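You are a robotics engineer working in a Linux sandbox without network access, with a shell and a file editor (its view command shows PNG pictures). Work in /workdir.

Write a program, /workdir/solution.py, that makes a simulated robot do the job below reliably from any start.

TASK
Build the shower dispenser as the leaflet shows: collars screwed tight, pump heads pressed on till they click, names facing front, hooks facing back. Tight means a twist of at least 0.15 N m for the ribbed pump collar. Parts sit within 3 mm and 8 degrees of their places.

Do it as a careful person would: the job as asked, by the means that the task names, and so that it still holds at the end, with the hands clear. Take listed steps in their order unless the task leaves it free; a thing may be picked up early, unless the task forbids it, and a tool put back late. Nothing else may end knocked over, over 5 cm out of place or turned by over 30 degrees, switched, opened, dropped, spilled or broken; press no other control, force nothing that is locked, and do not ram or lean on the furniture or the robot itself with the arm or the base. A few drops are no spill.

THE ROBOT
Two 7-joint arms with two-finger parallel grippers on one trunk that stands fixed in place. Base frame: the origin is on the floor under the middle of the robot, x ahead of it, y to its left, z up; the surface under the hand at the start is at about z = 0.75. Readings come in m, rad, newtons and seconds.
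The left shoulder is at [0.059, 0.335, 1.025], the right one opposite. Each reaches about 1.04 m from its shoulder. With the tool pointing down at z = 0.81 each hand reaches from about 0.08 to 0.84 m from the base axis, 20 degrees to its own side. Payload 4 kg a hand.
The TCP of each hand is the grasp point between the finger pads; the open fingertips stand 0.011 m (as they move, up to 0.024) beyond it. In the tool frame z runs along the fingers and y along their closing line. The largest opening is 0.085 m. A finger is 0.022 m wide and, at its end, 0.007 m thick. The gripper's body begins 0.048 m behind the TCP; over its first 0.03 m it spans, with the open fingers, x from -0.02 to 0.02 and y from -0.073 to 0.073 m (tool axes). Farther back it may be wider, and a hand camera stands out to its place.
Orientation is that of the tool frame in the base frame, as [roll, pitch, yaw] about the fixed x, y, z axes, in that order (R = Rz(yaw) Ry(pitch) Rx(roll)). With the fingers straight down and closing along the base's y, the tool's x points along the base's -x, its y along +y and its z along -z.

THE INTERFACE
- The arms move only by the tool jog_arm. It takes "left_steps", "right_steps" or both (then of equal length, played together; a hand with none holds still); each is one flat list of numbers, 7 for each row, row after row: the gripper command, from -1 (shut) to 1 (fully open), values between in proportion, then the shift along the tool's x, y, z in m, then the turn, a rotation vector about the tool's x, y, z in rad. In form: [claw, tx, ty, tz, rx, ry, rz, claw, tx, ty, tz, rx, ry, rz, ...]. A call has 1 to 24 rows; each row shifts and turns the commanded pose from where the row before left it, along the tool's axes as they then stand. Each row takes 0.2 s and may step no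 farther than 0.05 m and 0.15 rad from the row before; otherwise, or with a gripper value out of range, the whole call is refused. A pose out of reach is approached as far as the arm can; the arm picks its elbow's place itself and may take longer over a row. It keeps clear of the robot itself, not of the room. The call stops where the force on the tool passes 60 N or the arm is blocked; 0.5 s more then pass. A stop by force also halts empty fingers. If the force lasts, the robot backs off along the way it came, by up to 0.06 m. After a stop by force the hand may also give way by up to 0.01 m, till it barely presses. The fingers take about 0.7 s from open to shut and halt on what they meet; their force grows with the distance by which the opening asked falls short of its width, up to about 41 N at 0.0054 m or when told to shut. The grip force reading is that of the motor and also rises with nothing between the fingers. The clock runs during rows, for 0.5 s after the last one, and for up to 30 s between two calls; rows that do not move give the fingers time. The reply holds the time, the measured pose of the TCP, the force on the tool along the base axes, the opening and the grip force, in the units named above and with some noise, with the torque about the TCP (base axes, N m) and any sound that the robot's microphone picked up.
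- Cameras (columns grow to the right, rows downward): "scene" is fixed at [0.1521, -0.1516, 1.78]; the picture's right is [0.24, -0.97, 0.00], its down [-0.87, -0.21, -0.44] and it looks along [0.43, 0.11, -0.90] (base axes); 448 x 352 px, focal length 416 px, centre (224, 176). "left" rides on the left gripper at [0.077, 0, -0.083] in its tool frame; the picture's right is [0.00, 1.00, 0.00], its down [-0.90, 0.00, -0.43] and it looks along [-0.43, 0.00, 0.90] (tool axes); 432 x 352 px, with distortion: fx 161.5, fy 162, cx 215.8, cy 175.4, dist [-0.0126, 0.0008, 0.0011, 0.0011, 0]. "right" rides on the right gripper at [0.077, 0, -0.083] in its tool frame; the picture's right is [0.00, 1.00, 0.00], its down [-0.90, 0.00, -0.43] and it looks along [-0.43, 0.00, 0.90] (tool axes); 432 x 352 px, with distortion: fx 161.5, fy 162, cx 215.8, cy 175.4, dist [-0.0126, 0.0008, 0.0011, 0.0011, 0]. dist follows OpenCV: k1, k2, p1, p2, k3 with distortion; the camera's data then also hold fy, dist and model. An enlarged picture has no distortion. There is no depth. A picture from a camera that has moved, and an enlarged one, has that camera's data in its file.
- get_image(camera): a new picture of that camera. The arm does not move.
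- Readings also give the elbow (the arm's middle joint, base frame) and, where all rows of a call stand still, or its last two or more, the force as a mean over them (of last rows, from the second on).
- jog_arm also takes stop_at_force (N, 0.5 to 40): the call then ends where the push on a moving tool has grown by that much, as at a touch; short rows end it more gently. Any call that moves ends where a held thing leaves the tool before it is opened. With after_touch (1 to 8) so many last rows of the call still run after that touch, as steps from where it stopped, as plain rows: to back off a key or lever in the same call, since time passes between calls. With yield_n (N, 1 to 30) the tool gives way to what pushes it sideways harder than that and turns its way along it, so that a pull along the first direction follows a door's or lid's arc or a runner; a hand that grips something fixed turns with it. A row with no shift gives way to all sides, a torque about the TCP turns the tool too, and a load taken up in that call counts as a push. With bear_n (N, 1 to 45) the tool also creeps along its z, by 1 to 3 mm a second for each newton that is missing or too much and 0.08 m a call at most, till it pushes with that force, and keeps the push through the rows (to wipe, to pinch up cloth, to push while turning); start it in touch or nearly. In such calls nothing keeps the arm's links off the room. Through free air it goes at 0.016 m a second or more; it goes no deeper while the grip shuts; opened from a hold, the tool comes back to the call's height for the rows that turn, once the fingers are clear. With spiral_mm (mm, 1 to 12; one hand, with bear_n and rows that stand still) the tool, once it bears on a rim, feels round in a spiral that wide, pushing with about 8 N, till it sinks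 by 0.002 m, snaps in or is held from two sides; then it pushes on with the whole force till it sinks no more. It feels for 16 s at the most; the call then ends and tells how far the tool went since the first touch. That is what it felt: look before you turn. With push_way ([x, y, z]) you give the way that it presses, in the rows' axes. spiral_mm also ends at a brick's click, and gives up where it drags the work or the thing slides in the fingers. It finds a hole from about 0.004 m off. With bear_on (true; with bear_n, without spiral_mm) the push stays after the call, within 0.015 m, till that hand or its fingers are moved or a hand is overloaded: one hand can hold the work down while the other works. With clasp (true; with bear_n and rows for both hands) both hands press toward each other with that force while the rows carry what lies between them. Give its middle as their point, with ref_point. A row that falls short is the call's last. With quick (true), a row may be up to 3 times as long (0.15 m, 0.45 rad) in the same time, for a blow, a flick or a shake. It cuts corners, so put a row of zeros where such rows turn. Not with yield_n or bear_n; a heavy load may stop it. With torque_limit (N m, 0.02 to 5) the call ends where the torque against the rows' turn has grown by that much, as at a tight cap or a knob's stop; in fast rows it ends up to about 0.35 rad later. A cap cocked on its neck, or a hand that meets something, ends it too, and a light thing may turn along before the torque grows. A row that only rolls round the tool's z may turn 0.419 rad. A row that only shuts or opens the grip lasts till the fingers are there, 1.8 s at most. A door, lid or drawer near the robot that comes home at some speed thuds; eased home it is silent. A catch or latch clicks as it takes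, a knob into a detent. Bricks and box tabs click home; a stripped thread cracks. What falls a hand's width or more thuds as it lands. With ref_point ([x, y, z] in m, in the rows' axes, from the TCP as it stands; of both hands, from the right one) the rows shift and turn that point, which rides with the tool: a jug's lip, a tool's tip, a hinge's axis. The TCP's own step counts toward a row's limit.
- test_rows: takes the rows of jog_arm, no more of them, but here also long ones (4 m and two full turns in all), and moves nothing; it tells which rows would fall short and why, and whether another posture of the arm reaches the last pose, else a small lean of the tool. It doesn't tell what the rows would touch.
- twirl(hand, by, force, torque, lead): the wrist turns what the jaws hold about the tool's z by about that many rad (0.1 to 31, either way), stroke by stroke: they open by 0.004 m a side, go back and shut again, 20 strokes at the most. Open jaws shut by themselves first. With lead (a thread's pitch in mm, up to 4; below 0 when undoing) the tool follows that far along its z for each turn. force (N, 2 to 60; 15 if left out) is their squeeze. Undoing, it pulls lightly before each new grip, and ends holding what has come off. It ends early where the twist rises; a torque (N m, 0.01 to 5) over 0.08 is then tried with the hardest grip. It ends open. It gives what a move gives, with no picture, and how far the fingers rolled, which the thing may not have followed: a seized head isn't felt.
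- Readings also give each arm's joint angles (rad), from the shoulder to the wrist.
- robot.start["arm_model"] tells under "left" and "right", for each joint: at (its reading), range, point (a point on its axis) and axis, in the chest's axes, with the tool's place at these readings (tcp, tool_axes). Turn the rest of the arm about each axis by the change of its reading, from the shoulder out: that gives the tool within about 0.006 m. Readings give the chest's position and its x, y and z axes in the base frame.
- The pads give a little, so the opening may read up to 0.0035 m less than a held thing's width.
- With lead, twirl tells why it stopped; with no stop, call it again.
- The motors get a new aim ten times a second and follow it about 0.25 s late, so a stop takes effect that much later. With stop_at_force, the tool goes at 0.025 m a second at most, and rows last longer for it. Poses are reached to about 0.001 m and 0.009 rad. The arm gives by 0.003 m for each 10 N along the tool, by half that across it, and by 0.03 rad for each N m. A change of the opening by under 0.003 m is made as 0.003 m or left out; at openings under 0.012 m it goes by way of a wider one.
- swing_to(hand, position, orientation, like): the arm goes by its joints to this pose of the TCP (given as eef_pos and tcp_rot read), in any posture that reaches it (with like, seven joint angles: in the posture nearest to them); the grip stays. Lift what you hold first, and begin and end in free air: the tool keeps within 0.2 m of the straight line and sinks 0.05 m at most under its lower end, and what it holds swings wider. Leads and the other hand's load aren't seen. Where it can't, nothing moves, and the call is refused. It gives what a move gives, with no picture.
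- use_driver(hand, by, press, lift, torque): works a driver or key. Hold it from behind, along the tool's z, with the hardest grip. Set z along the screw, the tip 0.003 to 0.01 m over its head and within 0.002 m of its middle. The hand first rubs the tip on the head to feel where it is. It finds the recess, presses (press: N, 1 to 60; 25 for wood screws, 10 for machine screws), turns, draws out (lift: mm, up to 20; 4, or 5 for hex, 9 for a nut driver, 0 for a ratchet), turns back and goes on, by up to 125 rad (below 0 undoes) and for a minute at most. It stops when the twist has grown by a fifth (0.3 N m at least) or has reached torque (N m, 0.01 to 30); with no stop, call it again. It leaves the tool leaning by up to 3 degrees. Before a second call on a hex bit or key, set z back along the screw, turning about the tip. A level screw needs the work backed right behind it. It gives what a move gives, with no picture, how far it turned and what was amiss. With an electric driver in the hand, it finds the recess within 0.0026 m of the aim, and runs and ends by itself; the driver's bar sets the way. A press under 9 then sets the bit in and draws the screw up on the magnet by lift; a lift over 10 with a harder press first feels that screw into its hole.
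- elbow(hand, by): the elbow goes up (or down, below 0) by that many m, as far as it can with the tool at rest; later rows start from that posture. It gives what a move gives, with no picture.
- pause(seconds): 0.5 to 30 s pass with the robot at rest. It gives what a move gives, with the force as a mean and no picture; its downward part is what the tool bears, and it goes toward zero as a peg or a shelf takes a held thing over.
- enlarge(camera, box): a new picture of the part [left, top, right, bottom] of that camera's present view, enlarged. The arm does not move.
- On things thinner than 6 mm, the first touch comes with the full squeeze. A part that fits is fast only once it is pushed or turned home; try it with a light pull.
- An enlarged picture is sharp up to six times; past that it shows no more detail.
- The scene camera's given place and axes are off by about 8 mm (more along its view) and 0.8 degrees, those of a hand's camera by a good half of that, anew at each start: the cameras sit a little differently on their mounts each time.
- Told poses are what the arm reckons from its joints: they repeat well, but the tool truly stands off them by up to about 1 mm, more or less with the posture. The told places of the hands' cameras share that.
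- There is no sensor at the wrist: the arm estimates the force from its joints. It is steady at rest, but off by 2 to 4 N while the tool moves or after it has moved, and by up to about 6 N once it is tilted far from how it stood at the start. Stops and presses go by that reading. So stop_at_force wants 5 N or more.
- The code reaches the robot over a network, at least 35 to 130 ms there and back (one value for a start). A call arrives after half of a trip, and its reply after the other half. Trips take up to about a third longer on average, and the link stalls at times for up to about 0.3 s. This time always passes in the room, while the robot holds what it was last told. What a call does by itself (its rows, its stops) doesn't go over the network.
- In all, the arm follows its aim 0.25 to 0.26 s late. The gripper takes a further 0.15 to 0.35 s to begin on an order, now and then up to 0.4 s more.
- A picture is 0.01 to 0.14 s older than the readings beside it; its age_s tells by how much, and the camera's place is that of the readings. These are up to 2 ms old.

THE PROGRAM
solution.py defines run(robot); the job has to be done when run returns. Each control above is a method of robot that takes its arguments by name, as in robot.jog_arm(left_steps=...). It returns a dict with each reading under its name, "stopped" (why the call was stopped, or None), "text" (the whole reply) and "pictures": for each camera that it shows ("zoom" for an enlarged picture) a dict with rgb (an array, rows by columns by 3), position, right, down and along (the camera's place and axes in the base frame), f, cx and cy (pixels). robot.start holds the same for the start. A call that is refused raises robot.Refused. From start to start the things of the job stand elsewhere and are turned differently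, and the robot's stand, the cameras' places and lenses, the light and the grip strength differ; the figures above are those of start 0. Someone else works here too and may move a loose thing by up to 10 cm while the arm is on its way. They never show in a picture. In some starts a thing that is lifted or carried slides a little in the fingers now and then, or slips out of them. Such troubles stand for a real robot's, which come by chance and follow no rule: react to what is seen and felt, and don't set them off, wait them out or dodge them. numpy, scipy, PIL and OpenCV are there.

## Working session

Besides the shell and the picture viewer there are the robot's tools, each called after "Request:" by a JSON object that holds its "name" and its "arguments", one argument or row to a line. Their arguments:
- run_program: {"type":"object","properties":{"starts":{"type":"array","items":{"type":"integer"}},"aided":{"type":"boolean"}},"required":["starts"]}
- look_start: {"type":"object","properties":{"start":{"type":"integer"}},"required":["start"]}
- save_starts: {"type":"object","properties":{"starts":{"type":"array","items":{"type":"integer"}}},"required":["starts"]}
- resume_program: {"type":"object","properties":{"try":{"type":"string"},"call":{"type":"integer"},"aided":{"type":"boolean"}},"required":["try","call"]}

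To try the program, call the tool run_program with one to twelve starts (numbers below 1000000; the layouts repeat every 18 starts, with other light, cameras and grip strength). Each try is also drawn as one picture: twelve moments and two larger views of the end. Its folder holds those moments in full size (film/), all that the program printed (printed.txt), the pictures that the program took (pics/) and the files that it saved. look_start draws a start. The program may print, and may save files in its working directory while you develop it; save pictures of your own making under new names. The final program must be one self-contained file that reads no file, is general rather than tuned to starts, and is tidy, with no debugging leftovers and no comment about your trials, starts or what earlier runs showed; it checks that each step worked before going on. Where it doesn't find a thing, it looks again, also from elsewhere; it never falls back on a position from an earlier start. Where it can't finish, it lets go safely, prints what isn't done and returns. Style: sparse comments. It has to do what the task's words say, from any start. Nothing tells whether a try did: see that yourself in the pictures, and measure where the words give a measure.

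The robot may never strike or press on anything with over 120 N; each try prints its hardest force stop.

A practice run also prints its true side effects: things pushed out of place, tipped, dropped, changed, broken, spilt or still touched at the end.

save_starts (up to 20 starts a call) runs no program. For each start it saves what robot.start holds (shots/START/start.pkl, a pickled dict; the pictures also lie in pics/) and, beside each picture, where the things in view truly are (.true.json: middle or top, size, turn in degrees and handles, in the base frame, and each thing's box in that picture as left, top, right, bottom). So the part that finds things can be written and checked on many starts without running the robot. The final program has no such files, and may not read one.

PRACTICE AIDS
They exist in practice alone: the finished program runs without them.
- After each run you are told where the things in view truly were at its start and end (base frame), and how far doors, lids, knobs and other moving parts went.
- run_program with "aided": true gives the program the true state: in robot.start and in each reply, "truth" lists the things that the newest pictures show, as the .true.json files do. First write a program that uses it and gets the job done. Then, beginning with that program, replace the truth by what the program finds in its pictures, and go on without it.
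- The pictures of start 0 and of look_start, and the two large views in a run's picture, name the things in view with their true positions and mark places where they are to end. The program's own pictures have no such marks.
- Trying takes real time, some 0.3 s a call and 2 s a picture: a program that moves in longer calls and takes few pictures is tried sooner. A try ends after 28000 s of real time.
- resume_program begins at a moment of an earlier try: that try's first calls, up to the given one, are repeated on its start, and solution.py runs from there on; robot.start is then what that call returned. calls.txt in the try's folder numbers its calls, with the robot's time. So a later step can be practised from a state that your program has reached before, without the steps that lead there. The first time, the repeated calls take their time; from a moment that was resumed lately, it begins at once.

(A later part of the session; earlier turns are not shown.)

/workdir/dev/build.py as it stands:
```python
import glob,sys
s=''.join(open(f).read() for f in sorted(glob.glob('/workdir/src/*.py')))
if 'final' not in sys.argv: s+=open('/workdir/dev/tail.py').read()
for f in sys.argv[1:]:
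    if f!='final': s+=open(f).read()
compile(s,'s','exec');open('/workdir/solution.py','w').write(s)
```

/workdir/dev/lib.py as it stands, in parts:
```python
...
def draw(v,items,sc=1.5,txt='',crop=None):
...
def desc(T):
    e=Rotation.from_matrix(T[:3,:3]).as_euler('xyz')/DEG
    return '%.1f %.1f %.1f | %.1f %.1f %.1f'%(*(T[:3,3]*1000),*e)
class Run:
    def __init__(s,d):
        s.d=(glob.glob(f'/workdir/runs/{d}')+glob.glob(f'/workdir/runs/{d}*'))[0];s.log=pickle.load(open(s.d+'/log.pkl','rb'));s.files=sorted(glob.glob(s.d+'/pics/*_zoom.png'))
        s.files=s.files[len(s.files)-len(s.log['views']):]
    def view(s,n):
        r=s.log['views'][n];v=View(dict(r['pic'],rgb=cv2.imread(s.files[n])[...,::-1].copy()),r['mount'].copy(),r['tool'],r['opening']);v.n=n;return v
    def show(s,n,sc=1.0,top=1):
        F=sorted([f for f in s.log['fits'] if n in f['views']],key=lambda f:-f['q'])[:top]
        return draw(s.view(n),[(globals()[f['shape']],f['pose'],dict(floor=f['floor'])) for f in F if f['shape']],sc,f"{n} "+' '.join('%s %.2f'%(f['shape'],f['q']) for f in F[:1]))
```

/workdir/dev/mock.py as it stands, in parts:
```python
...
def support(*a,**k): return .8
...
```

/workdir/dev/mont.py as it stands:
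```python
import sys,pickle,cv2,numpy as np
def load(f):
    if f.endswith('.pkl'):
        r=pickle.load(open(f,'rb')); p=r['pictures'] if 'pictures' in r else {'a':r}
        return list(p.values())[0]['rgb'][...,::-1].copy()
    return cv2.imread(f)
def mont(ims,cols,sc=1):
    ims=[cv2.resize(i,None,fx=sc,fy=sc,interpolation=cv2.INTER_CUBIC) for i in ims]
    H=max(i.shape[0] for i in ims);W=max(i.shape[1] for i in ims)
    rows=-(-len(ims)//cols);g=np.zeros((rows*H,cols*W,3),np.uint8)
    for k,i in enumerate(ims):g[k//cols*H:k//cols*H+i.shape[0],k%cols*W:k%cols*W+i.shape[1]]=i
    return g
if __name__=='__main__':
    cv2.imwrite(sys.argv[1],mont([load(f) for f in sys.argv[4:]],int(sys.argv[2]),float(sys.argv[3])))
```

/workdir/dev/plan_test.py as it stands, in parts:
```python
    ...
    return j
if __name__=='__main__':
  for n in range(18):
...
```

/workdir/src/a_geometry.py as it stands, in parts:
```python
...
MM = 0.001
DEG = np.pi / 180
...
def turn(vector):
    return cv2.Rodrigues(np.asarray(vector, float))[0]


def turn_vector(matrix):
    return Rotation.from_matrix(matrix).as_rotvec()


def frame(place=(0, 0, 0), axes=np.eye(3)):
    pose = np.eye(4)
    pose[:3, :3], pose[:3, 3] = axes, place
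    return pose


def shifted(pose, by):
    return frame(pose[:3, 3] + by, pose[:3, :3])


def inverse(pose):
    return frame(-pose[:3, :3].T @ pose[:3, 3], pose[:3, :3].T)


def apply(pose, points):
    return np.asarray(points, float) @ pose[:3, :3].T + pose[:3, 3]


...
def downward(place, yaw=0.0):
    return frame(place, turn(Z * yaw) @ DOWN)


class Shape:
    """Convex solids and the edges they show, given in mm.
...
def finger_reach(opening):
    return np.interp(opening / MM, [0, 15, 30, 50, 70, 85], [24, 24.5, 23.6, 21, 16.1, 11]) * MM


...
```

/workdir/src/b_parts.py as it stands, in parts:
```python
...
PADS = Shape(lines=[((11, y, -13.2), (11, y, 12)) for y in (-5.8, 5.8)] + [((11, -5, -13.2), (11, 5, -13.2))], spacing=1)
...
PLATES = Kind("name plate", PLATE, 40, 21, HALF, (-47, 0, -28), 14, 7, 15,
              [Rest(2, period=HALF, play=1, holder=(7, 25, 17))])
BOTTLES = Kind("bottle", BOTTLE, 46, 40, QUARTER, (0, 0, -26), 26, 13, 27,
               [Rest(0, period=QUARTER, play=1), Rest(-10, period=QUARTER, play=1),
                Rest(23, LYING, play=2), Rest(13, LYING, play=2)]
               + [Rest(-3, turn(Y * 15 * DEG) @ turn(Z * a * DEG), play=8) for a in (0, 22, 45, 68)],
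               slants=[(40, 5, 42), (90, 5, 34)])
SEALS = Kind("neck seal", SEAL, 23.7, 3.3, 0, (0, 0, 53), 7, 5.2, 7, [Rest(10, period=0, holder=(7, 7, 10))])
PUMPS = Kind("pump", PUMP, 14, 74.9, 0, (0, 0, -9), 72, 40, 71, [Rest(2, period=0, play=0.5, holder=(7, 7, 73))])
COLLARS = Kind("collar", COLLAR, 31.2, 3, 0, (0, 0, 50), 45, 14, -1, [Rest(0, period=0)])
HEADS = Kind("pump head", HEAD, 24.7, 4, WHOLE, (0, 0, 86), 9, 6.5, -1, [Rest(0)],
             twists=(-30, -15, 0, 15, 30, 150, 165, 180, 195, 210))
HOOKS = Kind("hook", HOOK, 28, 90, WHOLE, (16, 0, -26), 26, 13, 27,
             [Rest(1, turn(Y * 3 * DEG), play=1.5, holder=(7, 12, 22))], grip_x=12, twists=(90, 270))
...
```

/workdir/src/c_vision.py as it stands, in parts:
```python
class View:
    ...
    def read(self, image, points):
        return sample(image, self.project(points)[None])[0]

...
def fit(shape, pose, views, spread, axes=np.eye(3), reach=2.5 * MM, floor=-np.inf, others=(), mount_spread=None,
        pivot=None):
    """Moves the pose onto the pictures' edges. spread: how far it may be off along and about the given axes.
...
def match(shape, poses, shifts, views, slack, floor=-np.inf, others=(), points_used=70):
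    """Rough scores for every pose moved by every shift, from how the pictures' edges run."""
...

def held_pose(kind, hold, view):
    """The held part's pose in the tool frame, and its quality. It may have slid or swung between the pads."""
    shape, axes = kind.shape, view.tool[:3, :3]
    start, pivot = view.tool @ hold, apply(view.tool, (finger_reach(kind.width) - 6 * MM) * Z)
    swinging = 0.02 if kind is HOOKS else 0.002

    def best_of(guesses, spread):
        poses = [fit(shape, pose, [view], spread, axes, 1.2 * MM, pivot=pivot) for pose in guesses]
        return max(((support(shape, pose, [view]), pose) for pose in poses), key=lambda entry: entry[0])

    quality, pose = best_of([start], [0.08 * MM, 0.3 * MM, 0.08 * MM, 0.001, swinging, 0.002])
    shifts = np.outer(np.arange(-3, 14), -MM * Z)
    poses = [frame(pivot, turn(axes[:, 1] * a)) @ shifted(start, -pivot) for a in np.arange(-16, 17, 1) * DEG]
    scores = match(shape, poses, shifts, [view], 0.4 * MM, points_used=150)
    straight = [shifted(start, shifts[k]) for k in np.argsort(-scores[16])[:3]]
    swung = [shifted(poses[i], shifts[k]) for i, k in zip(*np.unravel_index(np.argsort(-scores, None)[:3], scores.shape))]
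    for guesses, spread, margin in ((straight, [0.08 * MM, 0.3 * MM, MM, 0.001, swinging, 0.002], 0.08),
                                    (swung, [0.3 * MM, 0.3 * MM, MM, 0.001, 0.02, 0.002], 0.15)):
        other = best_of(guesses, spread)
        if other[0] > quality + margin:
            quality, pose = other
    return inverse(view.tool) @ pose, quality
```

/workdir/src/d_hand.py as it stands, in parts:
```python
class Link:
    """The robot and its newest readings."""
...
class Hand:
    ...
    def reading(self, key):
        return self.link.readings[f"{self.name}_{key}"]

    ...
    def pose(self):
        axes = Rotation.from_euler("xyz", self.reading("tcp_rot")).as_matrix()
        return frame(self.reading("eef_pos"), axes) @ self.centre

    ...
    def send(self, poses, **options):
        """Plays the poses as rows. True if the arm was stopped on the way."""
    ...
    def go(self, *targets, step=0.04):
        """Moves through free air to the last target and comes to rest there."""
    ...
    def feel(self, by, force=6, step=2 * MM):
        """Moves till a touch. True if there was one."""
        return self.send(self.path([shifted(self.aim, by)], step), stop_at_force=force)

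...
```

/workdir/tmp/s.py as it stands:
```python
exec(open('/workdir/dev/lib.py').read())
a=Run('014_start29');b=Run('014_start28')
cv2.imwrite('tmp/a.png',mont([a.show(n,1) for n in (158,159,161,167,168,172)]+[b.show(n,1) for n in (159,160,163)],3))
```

View /workdir/tmp/a.png

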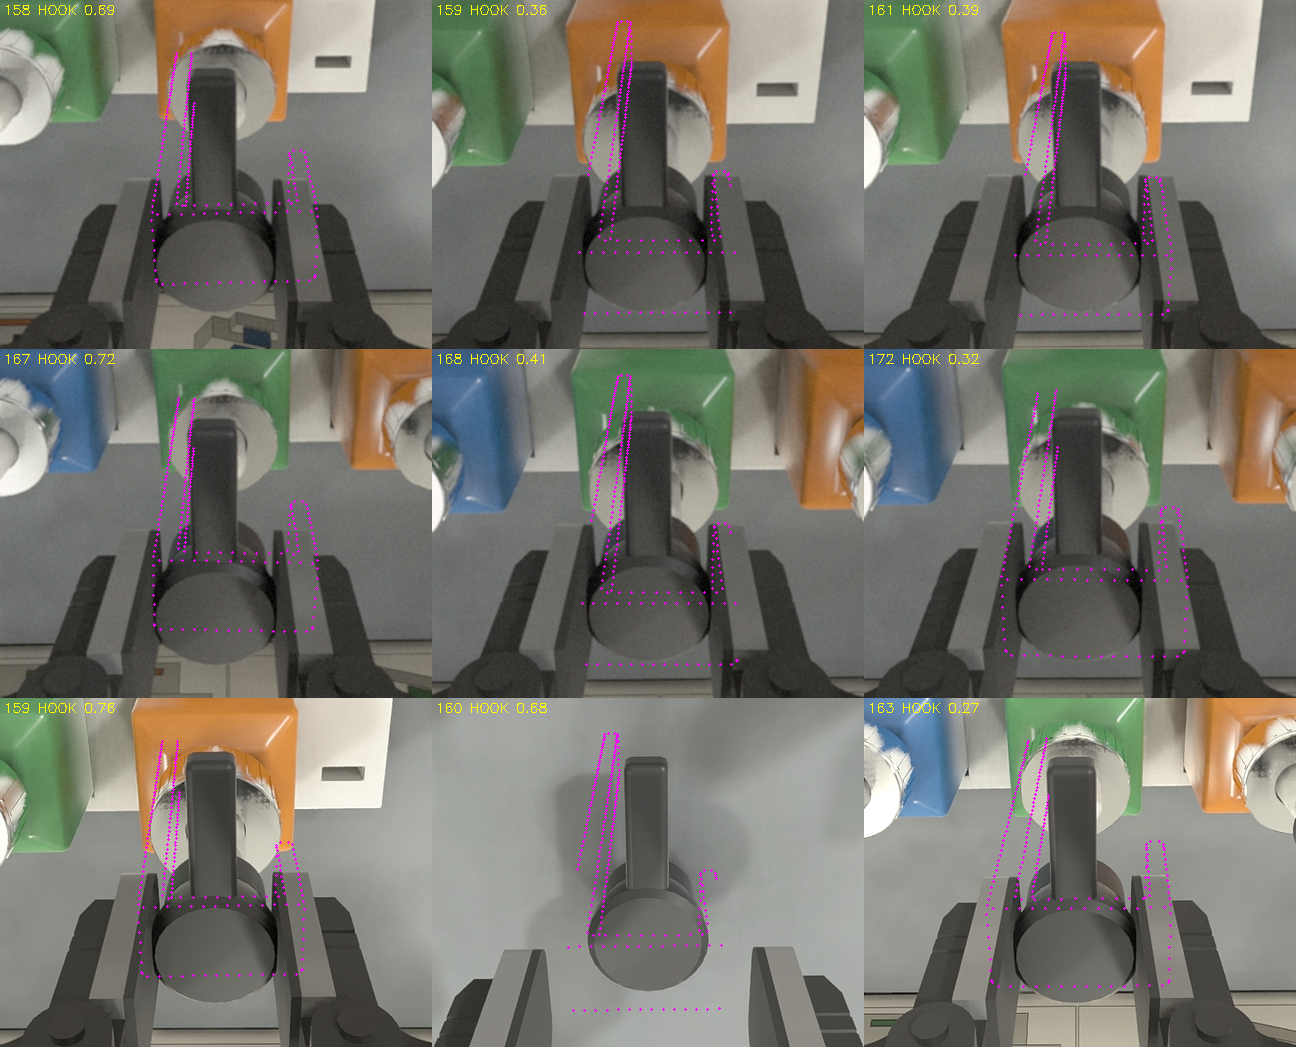

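```bash
cd /workdir && ls runs/014_start29/pics/*zoom.png | wc -l; ls runs/014_start29/pics/ | grep zoom.png | sort -n | tail -3; sed -i "s#s.files=sorted(glob.glob(s.d+'/pics/\*_zoom.png'))#s.files=sorted(glob.glob(s.d+'/pics/*_zoom.png'),key=lambda f:int(f.split('/')[-1].split('_')[0]))#" dev/lib.py && python3 tmp/s.py
```

```text
173
1375_zoom.png
1383_zoom.png
1401_zoom.png
```

View /workdir/tmp/a.png

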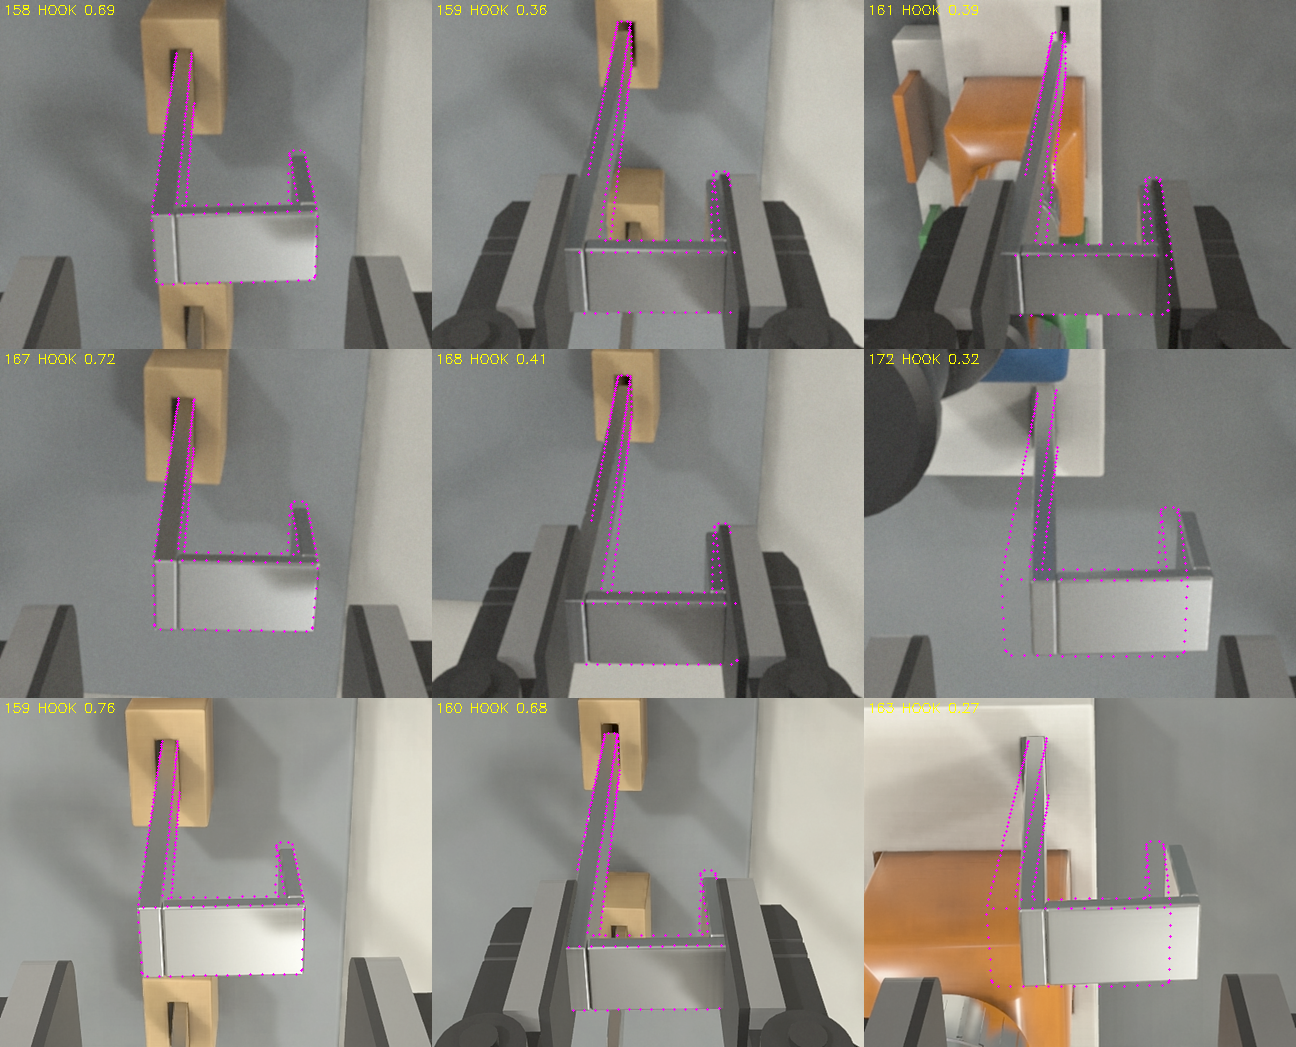

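```bash
cd /workdir && grep -h "mount \[" runs/014_start29/log.txt; cat > tmp/s.py <<'E'
exec(open('/workdir/dev/lib.py').read())
ims=[]
for s in (37,21,36):
    a=Run(f'014_start{s}')
    for f in a.log['fits']:
        if f['shape']=='BASE': print(s,f['views'],desc(f['pose']),'%.2f'%f['q'])
    print(a.log['views'][3]['mount']*1000)
    if s!=36: ims+=[a.show(n,.75) for n in range(2,7)]
cv2.imwrite('tmp/a.png',mont(ims,5))
E
python3 tmp/s.py
```

```text
19/8 mount [ 3.4  1.1  2.3 -0.6  3.8  0.7] base [541.2 -73.8 793.9|-0.0 0.0 -0.1] pads 1.25
64/24 mount [-4.4 -0.8 -6.4 -3.5  1.  -1.4] base [540.7 -74.7 794.2|-0.0 -0.0 0.0] pads 0.53
37 [0] 542.1 -24.2 795.6 | -0.2 0.2 -0.1 0.93
37 [1] 534.2 -22.8 803.0 | -0.1 0.6 0.3 0.91
37 [2] 544.7 -25.7 804.1 | 0.1 -0.5 0.3 0.97
37 [3] 542.1 -20.6 804.2 | 0.4 0.4 0.3 0.93
37 [4] 536.7 -23.4 804.3 | -0.2 1.0 0.3 0.92
37 [5] 536.8 -23.5 804.4 | -0.2 0.6 0.3 0.96
37 [6] 537.4 -23.6 804.9 | -0.2 0.5 0.3 0.96
[-1.39  2.33  0.76 -8.25  0.28  6.72]
21 [0] 543.5 26.5 795.6 | -0.5 0.0 0.1 0.91
21 [1] 541.6 29.0 806.3 | -0.4 0.2 0.3 0.91
21 [2] 543.2 20.0 805.6 | 0.2 -0.0 0.4 0.96
21 [3] 547.6 25.3 805.9 | -0.1 0.3 0.3 0.93
21 [4] 542.5 29.4 805.6 | -0.2 0.2 0.3 0.96
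21 [5] 541.9 29.4 805.6 | -0.2 -0.3 0.3 0.96
21 [6] 542.3 29.0 805.3 | -0.2 -0.2 0.3 0.96
[-4.78  1.    0.05  2.46  0.17  4.98]
36 [0] 543.7 -120.4 787.2 | 0.4 0.3 0.5 0.92
36 [1] 546.0 -108.5 776.9 | 1.3 -0.4 -1.0 0.19
36 [2] 543.4 -123.8 787.4 | 0.6 -0.5 -0.1 0.91
36 [3] 542.1 -121.3 788.0 | 0.6 0.6 -0.1 0.94
36 [4] 539.6 -122.6 788.4 | -0.3 0.5 -0.1 0.92
36 [5] 540.1 -122.2 788.3 | -0.3 0.2 -0.1 0.95
36 [6] 539.7 -122.4 788.9 | -0.3 0.3 -0.1 0.97
36 [2, 3, 4, 5, 6] 541.6 -123.3 794.5 | 0.0 -0.0 0.1 0.93
[-1.9   3.21 -5.02 -7.08  7.48 -0.65]
```

View /workdir/tmp/a.png

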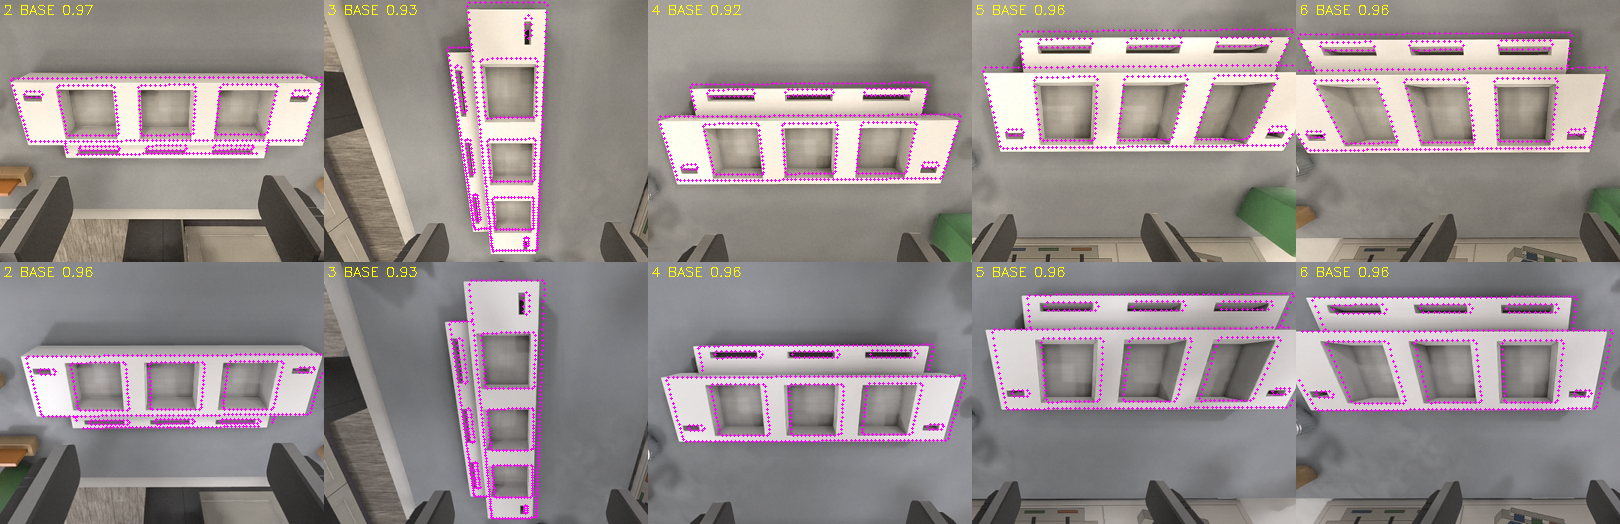

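```bash
cd /workdir && cat > tmp/s.py <<'E'
exec(open('/workdir/dev/lib.py').read())
import re
ims=[]
for s in (28,29):
    a=Run(f'014_start{s}')
    for f in a.log['fits']:
        if f['shape']=='PADS':
            v=a.view(f['views'][0]);v.fingers=Shape();ims.append(draw(v,[(PADS,f['pose'])],1,'%d %.2f'%(s,f['q'])))
    out=[];seen=set()
    for l in open(a.d+'/log.txt'):
        m=re.match(r'\d+/(\d+) +look_in_hand (.) ([a-z ]+)q',l)
        if m and len(out)<60:
            n=int(m[1])-1;F=[f for f in a.log['fits'] if f['views']==[n] and f['shape']!='BASE'];f=F[0];v=a.view(n);sh=globals()[f['shape']]
            if (f['shape'],len([o for o in out if o[0]==f['shape']]))[1]>=5: continue
            p=fit(sh,f['pose'],[v],[.08*MM,1.5*MM,.08*MM,.001,.002,.002],v.tool[:3,:3],1.5*MM,pivot=v.tool[:3,3])
            out.append((f['shape'],(inverse(v.tool)@p)[1,3]*1000,support(sh,p,[v])-f['q']))
    print(s,' '.join('%s %.1f(%+.2f)'%(o[0][:3],o[1],o[2]) for o in out))
a=Run('014_start28');ims+=[a.show(n,1) for n in (67,77,78,98)]
cv2.imwrite('tmp/a.png',mont(ims,4))
E
python3 tmp/s.py
```

```text
28 
29 
```

View /workdir/tmp/a.png

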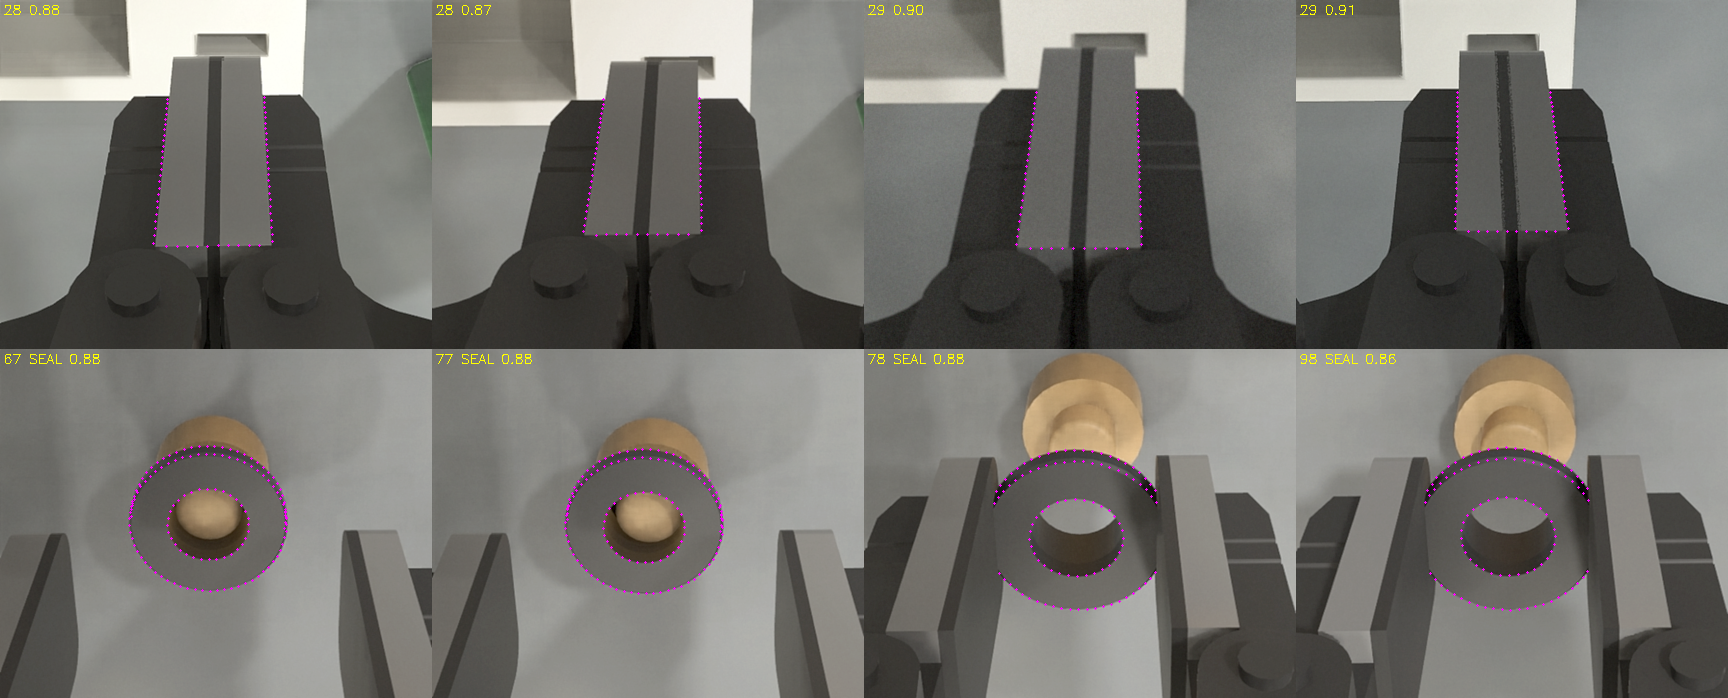

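```bash
cd /workdir
cat > dev/x2.py <<'E'

def run(robot):
    link = Link(robot); out = []
    for name, place in (('right', (0.542, 0.0, 0.99)), ('left', (0.535, 0.3, 0.99))):
        h = Hand(link, name); P = downward(place)
        def rec(tag): out.append((name, tag, h.aim.copy(), h.pose.copy(), np.array(h.reading('joint angles')), np.array(h.reading('contact_force'))))
        h.go(P)
        for k, d in enumerate((X, -X, Y, -Y)):
            h.go(shifted(P, 0.03 * d + 0.03 * Z), shifted(P, 0.03 * Z)); rec('side%d' % k)
            h.send([h.aim] * 3); rec('wait')
            h.go(P); rec('down30')
            for i in range(2): h.send([shifted(h.aim, -3 * MM * Z)] * 2); rec('down3')
            h.feel(-0.01 * Z); rec('feel')
        for d, n in ((X, 'x'), (Y, 'y')):
            h.go(shifted(P, 0.03 * Z), P); rec('start')
            for s in [1] * 4 + [-1] * 8 + [1] * 4:
                h.send([shifted(h.aim, 0.5 * MM * s * d)] * 2); rec('stair' + n)
            h.go(shifted(P, 0.03 * Z), P); rec('start')
            for s in [1] * 3 + [-1] * 6 + [1] * 3:
                h.send([shifted(h.aim, 0.5 * MM * s * d - 2 * MM * Z)] * 2); rec('slope' + n)
        h.go(downward((0.45, h.side * 0.35, 1.05)))
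    _pk.dump(out, open('x2.pkl', 'wb'))
E
python3 dev/build.py dev/x2.py
```

```text
(no output)
```

Request:
{"name": "run_program", "arguments": {
  "starts": [28]
}}

```text
start 28: the program ran to its end; ended at 193 s after 172 calls; force stops 0; side effects: none; picture: runs/015_start28/film.png
truly, at the start (base frame, m): orange dispenser bottle middle [0.625, 0.391, 0.803], turned -110.0 degrees; neck seal middle [0.535, 0.315, 0.775], turned -90.0 degrees; dispenser pump middle [0.44, -0.215, 0.814], turned -90.0 degrees; orange name plate middle [0.455, 0.155, 0.78], turned -90.0 degrees; green dispenser bottle middle [0.595, 0.161, 0.803], turned 25.0 degrees; neck seal middle [0.535, 0.235, 0.775], turned -90.0 degrees; dispenser pump middle [0.44, -0.295, 0.814], turned -90.0 degrees; green name plate middle [0.455, 0.315, 0.78], turned -90.0 degrees; blue dispenser bottle middle [0.467, 0.387, 0.803], turned 105.0 degrees; neck seal middle [0.535, 0.155, 0.775], turned -90.0 degrees; dispenser pump middle [0.44, -0.375, 0.814], turned -90.0 degrees; blue name plate middle [0.455, 0.235, 0.78], turned -90.0 degrees; hanging hook middle [0.679, -0.255, 0.814], turned -90.0 degrees; ribbed pump collar middle [0.59, -0.215, 0.769], turned -90.0 degrees; pump head middle [0.507, -0.215, 0.77], turned -90.0 degrees; ribbed pump collar middle [0.59, -0.295, 0.769], turned -90.0 degrees
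truly, at the end (base frame, m): orange dispenser bottle middle [0.625, 0.391, 0.803], turned -110.0 degrees; neck seal middle [0.535, 0.315, 0.775], turned -90.0 degrees; dispenser pump middle [0.44, -0.215, 0.814], turned -90.0 degrees; orange name plate middle [0.455, 0.155, 0.78], turned -90.0 degrees; green dispenser bottle middle [0.595, 0.161, 0.803], turned 25.0 degrees; neck seal middle [0.535, 0.235, 0.775], turned -90.0 degrees; dispenser pump middle [0.44, -0.295, 0.814], turned -90.0 degrees; green name plate middle [0.455, 0.315, 0.78], turned -90.0 degrees; blue dispenser bottle middle [0.467, 0.387, 0.803], turned 105.0 degrees; neck seal middle [0.535, 0.155, 0.775], turned -90.0 degrees; dispenser pump middle [0.44, -0.375, 0.814], turned -90.0 degrees; blue name plate middle [0.455, 0.235, 0.78], turned -90.0 degrees; hanging hook middle [0.679, -0.255, 0.814], turned -90.0 degrees; hanging hook middle [0.679, -0.335, 0.814], turned -90.0 degrees; ribbed pump collar middle [0.59, -0.215, 0.769], turned -90.0 degrees; pump head middle [0.507, -0.215, 0.77], turned -90.0 degrees
```

```bash
cd /workdir && cat > tmp/s.py <<'E'
exec(open('/workdir/dev/lib.py').read())
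o=pickle.load(open('runs/015_start28/x2.pkl','rb'))
line='';last=None
for n,t,a,p,j,f in o:
    if t.startswith(('side','start')): print(line);line=n[0]+' '
    e=(p[:3,3]-a[:3,3])*1000;r=turn_vector(p[:3,:3]@a[:3,:3].T)*1000
    if t.startswith(('stair','slope')):
        P=np.array((542,0) if n=='right' else (535,300));k='xy'.index(t[-1]);line+='%.1f:%.1f '%(a[k,3]*1000-P[k],p[k,3]*1000-P[k])
    else: line+='%s(%.1f %.1f %.1f|%.0f %.0f %.0f) '%(t,*e,*r)
print(line)
E
python3 tmp/s.py
```

```text
r side0(-0.2 -0.3 -0.4|0 -2 -1) wait(-0.2 -0.3 -0.5|0 -2 -1) down30(-0.6 -0.4 -0.7|0 -0 -1) down3(-0.6 -0.4 0.0|0 -2 -1) down3(-0.7 -0.2 -0.1|0 -2 -1) feel(0.0 -0.3 -0.7|0 -2 -1) 
r side1(-0.4 -0.1 -0.5|0 -0 -1) wait(-0.4 -0.2 -0.4|0 -2 -1) down30(-0.5 -0.8 -1.0|0 -0 -1) down3(-0.6 -0.7 -0.5|0 -2 -1) down3(-0.6 -0.5 -1.0|0 -0 -1) feel(0.0 -0.7 -0.5|0 -2 -1) 
r side2(-0.5 -0.4 -0.8|0 -2 -1) wait(-0.4 -0.4 -0.8|0 -2 -1) down30(-0.4 -0.4 -0.7|0 -0 -1) down3(-0.2 -0.4 -0.4|0 -2 -1) down3(-0.6 -0.5 -0.4|0 -2 -1) feel(-0.6 -0.2 -0.9|0 -2 -1) 
r side3(-0.8 -0.2 -0.9|0 -2 -1) wait(-0.8 -0.1 -1.0|0 -2 -1) down30(0.1 0.0 -1.0|0 -2 -1) down3(0.0 0.0 -0.9|0 -2 -1) down3(-0.1 0.2 -0.8|0 -2 -1) feel(-0.3 0.2 -1.1|0 -2 -1) 
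r start(-0.3 -0.2 -1.2|0 -2 -1) 0.5:0.7 1.0:0.7 1.5:1.2 2.0:2.0 1.5:1.1 1.0:1.1 0.5:0.0 0.0:0.0 -0.5:-1.0 -1.0:-1.0 -1.5:-2.0 -2.0:-2.0 -1.5:-2.0 -1.0:-0.9 -0.5:-0.9 0.0:0.1 
r start(-0.3 0.0 -0.8|0 -2 -1) 0.5:-0.3 1.0:0.6 1.5:0.8 1.0:0.7 0.5:0.3 0.0:-0.1 -0.5:-1.1 -1.0:-1.0 -1.5:-2.0 -1.0:-0.9 -0.5:-0.9 0.0:0.0 
r start(-0.1 -0.4 -1.1|0 -2 -1) 0.5:0.6 1.0:0.6 1.5:1.4 2.0:1.4 1.5:1.4 1.0:0.4 0.5:0.4 0.0:-0.6 -0.5:-0.6 -1.0:-1.7 -1.5:-1.7 -2.0:-2.5 -1.5:-1.5 -1.0:-1.5 -0.5:-0.7 0.0:-0.7 
r start(0.0 -0.5 -0.9|0 -2 -1) 0.5:0.7 1.0:0.6 1.5:1.6 1.0:0.4 0.5:0.6 0.0:-0.1 -0.5:-0.3 -1.0:-1.4 -1.5:-1.5 -1.0:-1.4 -0.5:-0.2 0.0:-0.3 
l side0(0.1 0.0 -0.2|1 -2 -0) wait(0.1 0.0 -0.4|1 -0 -0) down30(0.2 -0.2 -0.1|1 0 2) down3(0.0 -0.2 -0.3|1 0 2) down3(0.0 0.0 -0.1|1 0 2) feel(0.1 -0.3 -0.3|1 -0 -0) 
l side1(-0.6 0.1 -0.1|1 0 2) wait(-0.6 0.1 -0.2|1 0 2) down30(-0.4 0.0 -0.4|1 0 2) down3(-0.4 0.1 -0.8|1 -0 -0) down3(-0.1 -0.3 -0.4|1 -0 -0) feel(0.0 -0.1 -1.0|1 -0 -0) 
l side2(-0.5 -0.3 -0.3|1 -2 -0) wait(-0.5 -0.2 -0.6|1 -0 -0) down30(-0.4 0.3 -0.6|1 -0 -0) down3(-0.5 0.6 -0.8|1 0 2) down3(-0.2 0.5 -0.2|1 0 2) feel(0.0 0.3 -0.9|1 0 2) 
l side3(0.4 0.5 0.0|1 -2 2) wait(0.4 0.4 -0.3|1 0 2) down30(0.1 0.0 -0.5|1 0 2) down3(0.4 0.0 -0.9|1 0 2) down3(0.4 0.0 -0.3|1 -0 -0) feel(-0.2 0.0 -1.6|1 -0 -0) 
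l start(0.3 -0.2 -1.0|1 0 2) 0.5:0.4 1.0:1.4 1.5:1.4 2.0:2.2 1.5:1.1 1.0:1.2 0.5:-0.1 0.0:0.0 -0.5:-0.8 -1.0:-0.8 -1.5:-1.9 -2.0:-1.9 -1.5:-1.9 -1.0:-0.9 -0.5:-0.9 0.0:0.2 
l start(-0.1 -0.1 -0.9|1 0 2) 0.5:0.8 1.0:0.7 1.5:1.4 1.0:1.3 0.5:0.3 0.0:0.2 -0.5:-0.7 -1.0:-0.7 -1.5:-1.6 -1.0:-0.8 -0.5:-0.6 0.0:0.5 
l start(-0.2 0.4 -0.6|1 0 2) 0.5:0.3 1.0:1.5 1.5:1.4 2.0:2.6 1.5:1.2 1.0:1.3 0.5:0.4 0.0:0.5 -0.5:-0.8 -1.0:-0.7 -1.5:-0.7 -2.0:-1.5 -1.5:-1.5 -1.0:-0.6 -0.5:-0.7 0.0:0.4 
l start(-0.4 0.3 -0.9|1 0 2) 0.5:0.2 1.0:1.5 1.5:1.3 1.0:1.2 0.5:1.2 0.0:0.2 -0.5:-0.1 -1.0:-0.7 -1.5:-0.9 -1.0:-0.9 -0.5:0.3 0.0:0.1 
```

```bash
cd /workdir && grep -h -o "stopped in row.*" runs/014_start28/log.txt | head -2; grep -rh -o "changed by as much.*" runs/00*/printed.txt runs/00*/log.txt 2>/dev/null | head -2 | cut -c1-400; cat > tmp/s.py <<'E'
exec(open('/workdir/dev/lib.py').read())
o=pickle.load(open('runs/015_start28/x2.pkl','rb'))
for n,t,a,p,j,f in o:
    if n=='right' and t in('stairx','stairy'): print(t,(a[:3,3]*1000).round(1),((p[:3,3]-a[:3,3])*1000).round(1),(j*1000).astype(int),f)
E
python3 tmp/s.py | head -24
```

```text
stopped in row 14 (right hand): the torque grew by the amount asked; the commanded pose is now the measured one', 'T[0.0, 0.3, -0.12] yaw54.7']
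stopped in row 8 (right hand): the torque grew by the amount asked; the commanded pose is now the measured one', 'T[0.15, 0.16, -0.07] yaw113.3']
changed by as much as was asked; the commanded pose now lies on the row's line, as far along as the tool got
changed by as much as was asked; the commanded pose now lies on the row's line, as far along as the tool got
stairx [542.5   0.  990. ] [ 0.2 -0.1 -1.4] [ 319  792 -665  995  457 1482 2276] [-0.9 -1.2  1.4]
stairx [543.   0. 990.] [-0.3 -0.1 -1.4] [ 319  792 -665  995  457 1482 2276] [-0.8 -1.1  1.4]
stairx [543.5   0.  990. ] [-0.3 -0.1 -1.3] [ 321  794 -665  993  457 1484 2276] [-0.5 -0.8  1.1]
stairx [544.   0. 990.] [ 0.  -0.2 -1.1] [ 321  796 -663  988  457 1485 2278] [-0.1 -0.3  1.6]
stairx [543.5   0.  990. ] [-0.4 -0.1 -1.2] [ 321  792 -665  993  457 1484 2276] [0.6 0.1 2.1]
stairx [543.   0. 990.] [ 0.1 -0.1 -1.2] [ 321  792 -665  993  457 1484 2276] [0.5 0.  2.1]
stairx [542.5   0.  990. ] [-0.5 -0.1 -1.3] [ 319  791 -665  997  457 1482 2274] [0.6 0.5 2.2]
stairx [542.   0. 990.] [ 0.  -0.2 -1.3] [ 319  791 -665  997  457 1482 2274] [0.7 0.5 2.1]
stairx [541.5   0.  990. ] [-0.5 -0.1 -1.2] [ 319  789 -665 1002  456 1480 2272] [1.  0.4 2.3]
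stairx [541.   0. 990.] [-0.  -0.1 -1.2] [ 319  789 -665 1002  456 1480 2272] [1.  0.4 2.3]
stairx [540.5   0.  990. ] [-0.5  0.1 -1.2] [ 319  787 -665 1004  456 1477 2271] [1.  0.7 2.2]
stairx [540.   0. 990.] [-0.   0.1 -1.3] [ 319  787 -665 1004  456 1478 2271] [1.  0.7 2.2]
stairx [540.5   0.  990. ] [-0.5  0.1 -1.3] [ 319  787 -665 1004  456 1478 2271] [1.1 0.7 2.1]
stairx [541.   0. 990.] [ 0.1 -0.2 -1.2] [ 319  789 -665 1002  456 1480 2272] [0.5 1.2 2.7]
stairx [541.5   0.  990. ] [-0.4 -0.2 -1.1] [ 319  789 -665 1002  456 1480 2272] [0.4 1.  2.7]
stairx [542.   0. 990.] [ 0.1 -0.1 -1.2] [ 319  791 -665  997  457 1482 2274] [0.1 1.1 3.2]
stairy [542.    0.5 990. ] [-0.2  0.1 -1.1] [ 323  791 -661  997  454 1482 2276] [0.3 0.6 1.8]
stairy [542.   1. 990.] [-0.3 -0.4 -1.1] [ 323  791 -661  997  454 1482 2276] [0.3 0.6 1.9]
stairy [542.    1.5 990. ] [-0.3 -0.1 -0.9] [ 325  792 -660  993  454 1484 2274] [0.5 0.2 1.9]
stairy [542.   2. 990.] [-0.3 -0.6 -1. ] [ 325  792 -660  993  454 1482 2274] [0.5 0.2 1.9]
stairy [542.    1.5 990. ] [-0.4 -0.1 -0.9] [ 325  792 -660  993  454 1482 2274] [0.5 0.2 1.8]
stairy [542.   1. 990.] [-0.2 -0.6 -1. ] [ 323  791 -661  997  454 1482 2276] [1.  1.1 2.2]
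stairy [542.    0.5 990. ] [-0.3 -0.1 -0.9] [ 323  791 -661  997  454 1482 2276] [1.  1.1 2.2]
stairy [542.   0. 990.] [-0.3 -0.6 -0.8] [ 319  789 -661 1000  454 1480 2276] [1.3 0.9 2.1]
```

```bash
cd /workdir
cat > dev/inhand.py <<'E'
# inhand.py RUN... : in-hand estimator on recorded views; prints change of hold (x y z | roll swing) and quality
exec(open('/workdir/dev/lib.py').read())
import re
K={k.name:k for k in (PLATES,BOTTLES,SEALS,PUMPS,COLLARS,HEADS,HOOKS)}
def cases(run):
    a=Run(run);first=None
    for l in open(a.d+'/log.txt'):
        if '*pick' in l: first=None;k=0
        m=re.match(r'\d+/(\d+) +look_in_hand . (?:orange |green |blue )?([a-z ]+)None\S+ \[([^\]]+)\]',l)
        if m:
            x=np.array(m[3].replace('|',' ').split(),float);k+=1
            if first is None: first=frame(x[:3]*MM,Rotation.from_euler('xyz',x[3:]*DEG).as_matrix())
            if k<=2: yield K[m[2]],first,a,int(m[1])-1,k
if __name__=='__main__':
  for run in sys.argv[1:]:
    line='';last=None
    for kind,hold,a,n,k in cases(run):
        if kind is not last: print(line);line=kind.name[-6:]+': ';last=kind
        h,q=held_pose(kind,hold if k==1 else h,a.view(n));r=turn_vector(h[:3,:3]@hold[:3,:3].T)/DEG
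        line+='%.1f %.1f %.1f|%.1f %.1f q%.0f%s'%(*((h-hold)[:3,3]*1000),*r[:2],q*100,' > ' if k==1 else ';  ')
    print(line.replace('-0.0','0'))
E
python3 - <<'E'
import json,glob
o=[]
for n in range(18):
    for f in glob.glob(f'/workdir/shots/{n}/pics/*.true.json'):
        y=[t['centre'][1] for t in json.load(open(f))['things'] if t['name']=='orange name plate']
        if y: o.append((n,round(y[0]-.18,3)));break
print(o)
E
python3 - <<'E'
p='/workdir/src/c_vision.py';s=open(p).read()
a=s.index('def held_pose');s=s[:a]+'''def held_pose(kind, hold, view):
    """The held part's pose in the tool frame, and its quality. It may have slid or swung between the pads."""
    shape, axes = kind.shape, view.tool[:3, :3]
    pivot = apply(view.tool, (finger_reach(kind.width) - 6 * MM) * Z)

    def best_of(guesses, along=0.3 * MM, swinging=0.002):
        spread = [0.3 * MM, MM, along, 0.003, swinging, 0.004]
        poses = [fit(shape, pose, [view], spread, axes, 1.5 * MM, pivot=pivot) for pose in guesses]
        return max(((support(shape, pose, [view]), pose) for pose in poses), key=lambda entry: entry[0])

    start = view.tool @ hold
    quality, pose = best_of([start])
    shifts = np.outer(np.arange(-3, 14), -MM * Z)
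    poses = [frame(pivot, turn(axes[:, 1] * a)) @ shifted(start, -pivot) for a in np.arange(-16, 17) * DEG]
    scores = match(shape, poses, shifts, [view], 0.4 * MM, points_used=150)
    slid = best_of([shifted(start, shifts[k]) for k in np.argsort(-scores[16])[:3]], MM)
    likeliest = zip(*np.unravel_index(np.argsort(-scores, None)[:3], scores.shape))
    swung = best_of([shifted(poses[i], shifts[k]) for i, k in likeliest], MM, 0.02)
    for other, margin in ((slid, 0.08), (swung, 0.15)):
        if other[0] > quality + margin:
            quality, pose = other
    return inverse(view.tool) @ pose, quality
'''
open(p,'w').write(s)
E
python3 dev/inhand.py 014_start28 014_start29
```

```text
[(0, -0.125), (1, -0.025), (2, -0.075), (3, 0.025), (4, 0.025), (5, 0.025), (6, -0.125), (7, -0.025), (8, -0.125), (9, -0.025), (10, -0.025), (11, -0.075), (12, 0.075), (13, 0.025), (14, 0.025), (15, -0.025), (16, -0.075), (17, 0.025)]

 plate: -0.4 0.1 -0.0|-0.0 -0.0 q68 > -0.7 -0.1 0.0|-0.0 -0.1 q72;  
bottle: -0.3 -0.7 0.2|-0.1 -0.0 q63 > 0.5 -1.5 0.8|0.1 -0.0 q65;  
 plate: -1.0 0.2 -1.0|-0.0 -1.9 q88 > -0.9 -0.0 -0.9|-0.0 -1.9 q84;  -0.8 0.2 -1.1|-0.0 -1.7 q85 > -0.9 0.2 -1.2|-0.0 -1.6 q85;  
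bottle: -0.0 -0.2 -0.1|-0.1 -0.0 q61 > -0.3 -0.5 -0.0|-0.1 -0.0 q66;  0.0 -0.9 0.2|-0.2 -0.0 q63 > -0.2 -0.4 0.0|-0.4 0.0 q66;  -0.1 -0.7 -0.3|-0.3 -0.0 q65 > -0.1 0.0 -0.3|-0.4 -0.0 q65;  
k seal: 0.1 0.2 0.3|0.0 0.0 q86 > -0.1 0.0 0.2|-0.0 0.1 q82;  -0.3 0.5 -0.0|0.0 0.0 q85 > -0.5 0.4 -0.0|-0.0 0.0 q80;  -0.0 0.3 0.1|0.0 0.0 q86 > -0.2 -0.0 0.0|-0.0 0.0 q82;  
pump: -0.1 -0.1 -0.1|0.1 0.0 q69 > -0.6 0.0 -0.4|0.1 0.0 q72;  -0.1 -0.2 -0.1|-0.0 0.0 q70 > 0.1 -0.2 0.0|0.1 0.0 q72;  0.0 -0.1 0.1|0.1 0.0 q68 > 0.0 -0.1 0.0|0.1 0.0 q68;  
collar: 0.1 -0.1 -0.3|0.0 -0.0 q88 > 0.0 -0.1 -0.7|0.1 -0.1 q81;  0.5 -0.1 -0.0|-0.0 -0.0 q89 > 0.4 0.0 -0.3|0.0 -0.1 q84;  0.4 0.2 0.0|-0.0 -0.0 q88 > 0.2 0.2 -0.2|-0.0 -0.1 q81;  
p head: 0.0 -0.2 0.1|-0.0 0.0 q76 > 0.2 -0.1 0.4|-0.0 0.0 q70;  -0.2 0.4 0.0|-0.0 0.0 q76 > -0.2 -0.0 0.1|-0.0 0.0 q73;  -0.1 0.0 0.0|-0.0 0.0 q76 > 0.0 -0.1 0.2|-0.0 0.0 q72;  
hook: -0.4 -0.2 -0.3|-0.2 0 q65 > -0.4 -0.2 -0.5|0.0 0 q71;  -0.2 -0.2 -0.3|-0.1 0 q69 > -0.5 -0.2 -0.5|-0.1 0 q69;  

 plate: -0.4 -0.1 -0.2|0.0 -0.0 q67 > -0.9 -0.1 -0.3|0.0 -0.1 q76;  -0.4 -0.1 -0.0|-0.0 -0.1 q76 > -0.6 0.1 0.1|-0.1 -0.1 q67;  -0.9 0.4 -0.3|0.1 -1.5 q83 > -1.4 -0.1 -0.7|0.0 -1.5 q79;  
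bottle: 0.0 0.3 0.6|-0.1 -0.0 q61 > 0.4 0.5 0.8|-0.1 -0.0 q63;  -0.2 0.8 -0.2|0.1 -0.0 q70 > -0.2 -0.5 -0.8|0.1 -0.0 q69;  0.2 0.8 0.7|-0.4 -0.0 q63 > 0.4 1.3 0.6|-0.5 0.0 q61;  0.3 0.4 0.3|-0.2 -0.0 q57 > 0.3 0.6 0.9|-0.2 -0.1 q64;  
k seal: -0.2 0.2 -0.1|0.0 0.0 q86 > -0.2 0.0 -0.1|0.0 0.0 q85;  0.4 -0.1 0.3|-0.0 0.0 q87 > 0.4 0.0 0.3|0.0 0.0 q88;  -0.3 -0.0 -0.2|0.0 0.0 q86 > -0.5 -0.1 -0.4|0.0 0.0 q87;  
pump: 0.1 -0.5 0.0|0.0 0.0 q67 > 0.2 -0.2 0.0|0.2 0.0 q69;  0.1 0.1 0.1|-0.1 0.0 q64 > 0.1 0.2 0.0|-0.0 0.0 q68;  0.2 -0.8 0.1|-0.0 0.0 q67 > 0.1 -0.2 0.0|0.0 0.0 q69;  
collar: 0.3 0.1 -0.1|0.0 -0.0 q86 > 0.2 0.1 -0.2|0.0 -0.0 q76;  0.2 -0.1 0.1|0.0 -0.0 q83 > 0.4 -0.0 -0.1|0.0 -0.1 q79;  0.4 0.1 0.2|-0.0 -0.0 q82 > 0.2 -0.1 0.1|-0.0 -0.1 q77;  
p head: 0.1 -0.2 0.3|-0.0 -0.0 q71 > 0.2 0.1 0.7|0.0 -0.0 q63;  -0.2 0.1 0.1|0.0 -0.0 q67 > -0.3 -0.3 0.1|0.0 0.0 q63;  -0.4 -0.5 -0.0|0.0 -0.0 q63 > -0.3 -0.2 0.2|0.1 -0.0 q63;  
hook: 0 -0.7 -0.3|0.3 0.1 q30 > 0 -1.2 -0.6|0.5 0.1 q39;  -0.3 -0.9 -0.4|0.3 0 q38 > -0.4 -1.0 -0.6|0.4 0 q32;  
```

```bash
cd /workdir && cat > tmp/s.py <<'E'
__name__='x'
exec(open('/workdir/dev/inhand.py').read())
ims=[]
for run,kk,cnt in (('014_start28',PLATES,2),('014_start29',PLATES,1),('014_start29',HOOKS,2),('014_start29',BOTTLES,1)):
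    for kind,hold,a,n,k in [c for c in cases(run) if c[0] is kk][:cnt]:
        v=a.view(n);h,q=held_pose(kind,hold,v);ims.append(draw(v,[(kind.shape,v.tool@h)],1.3,'%d %.2f'%(n,q)))
cv2.imwrite('tmp/a.png',mont(ims,3))
E
python3 tmp/s.py
```

```text
(no output)
```

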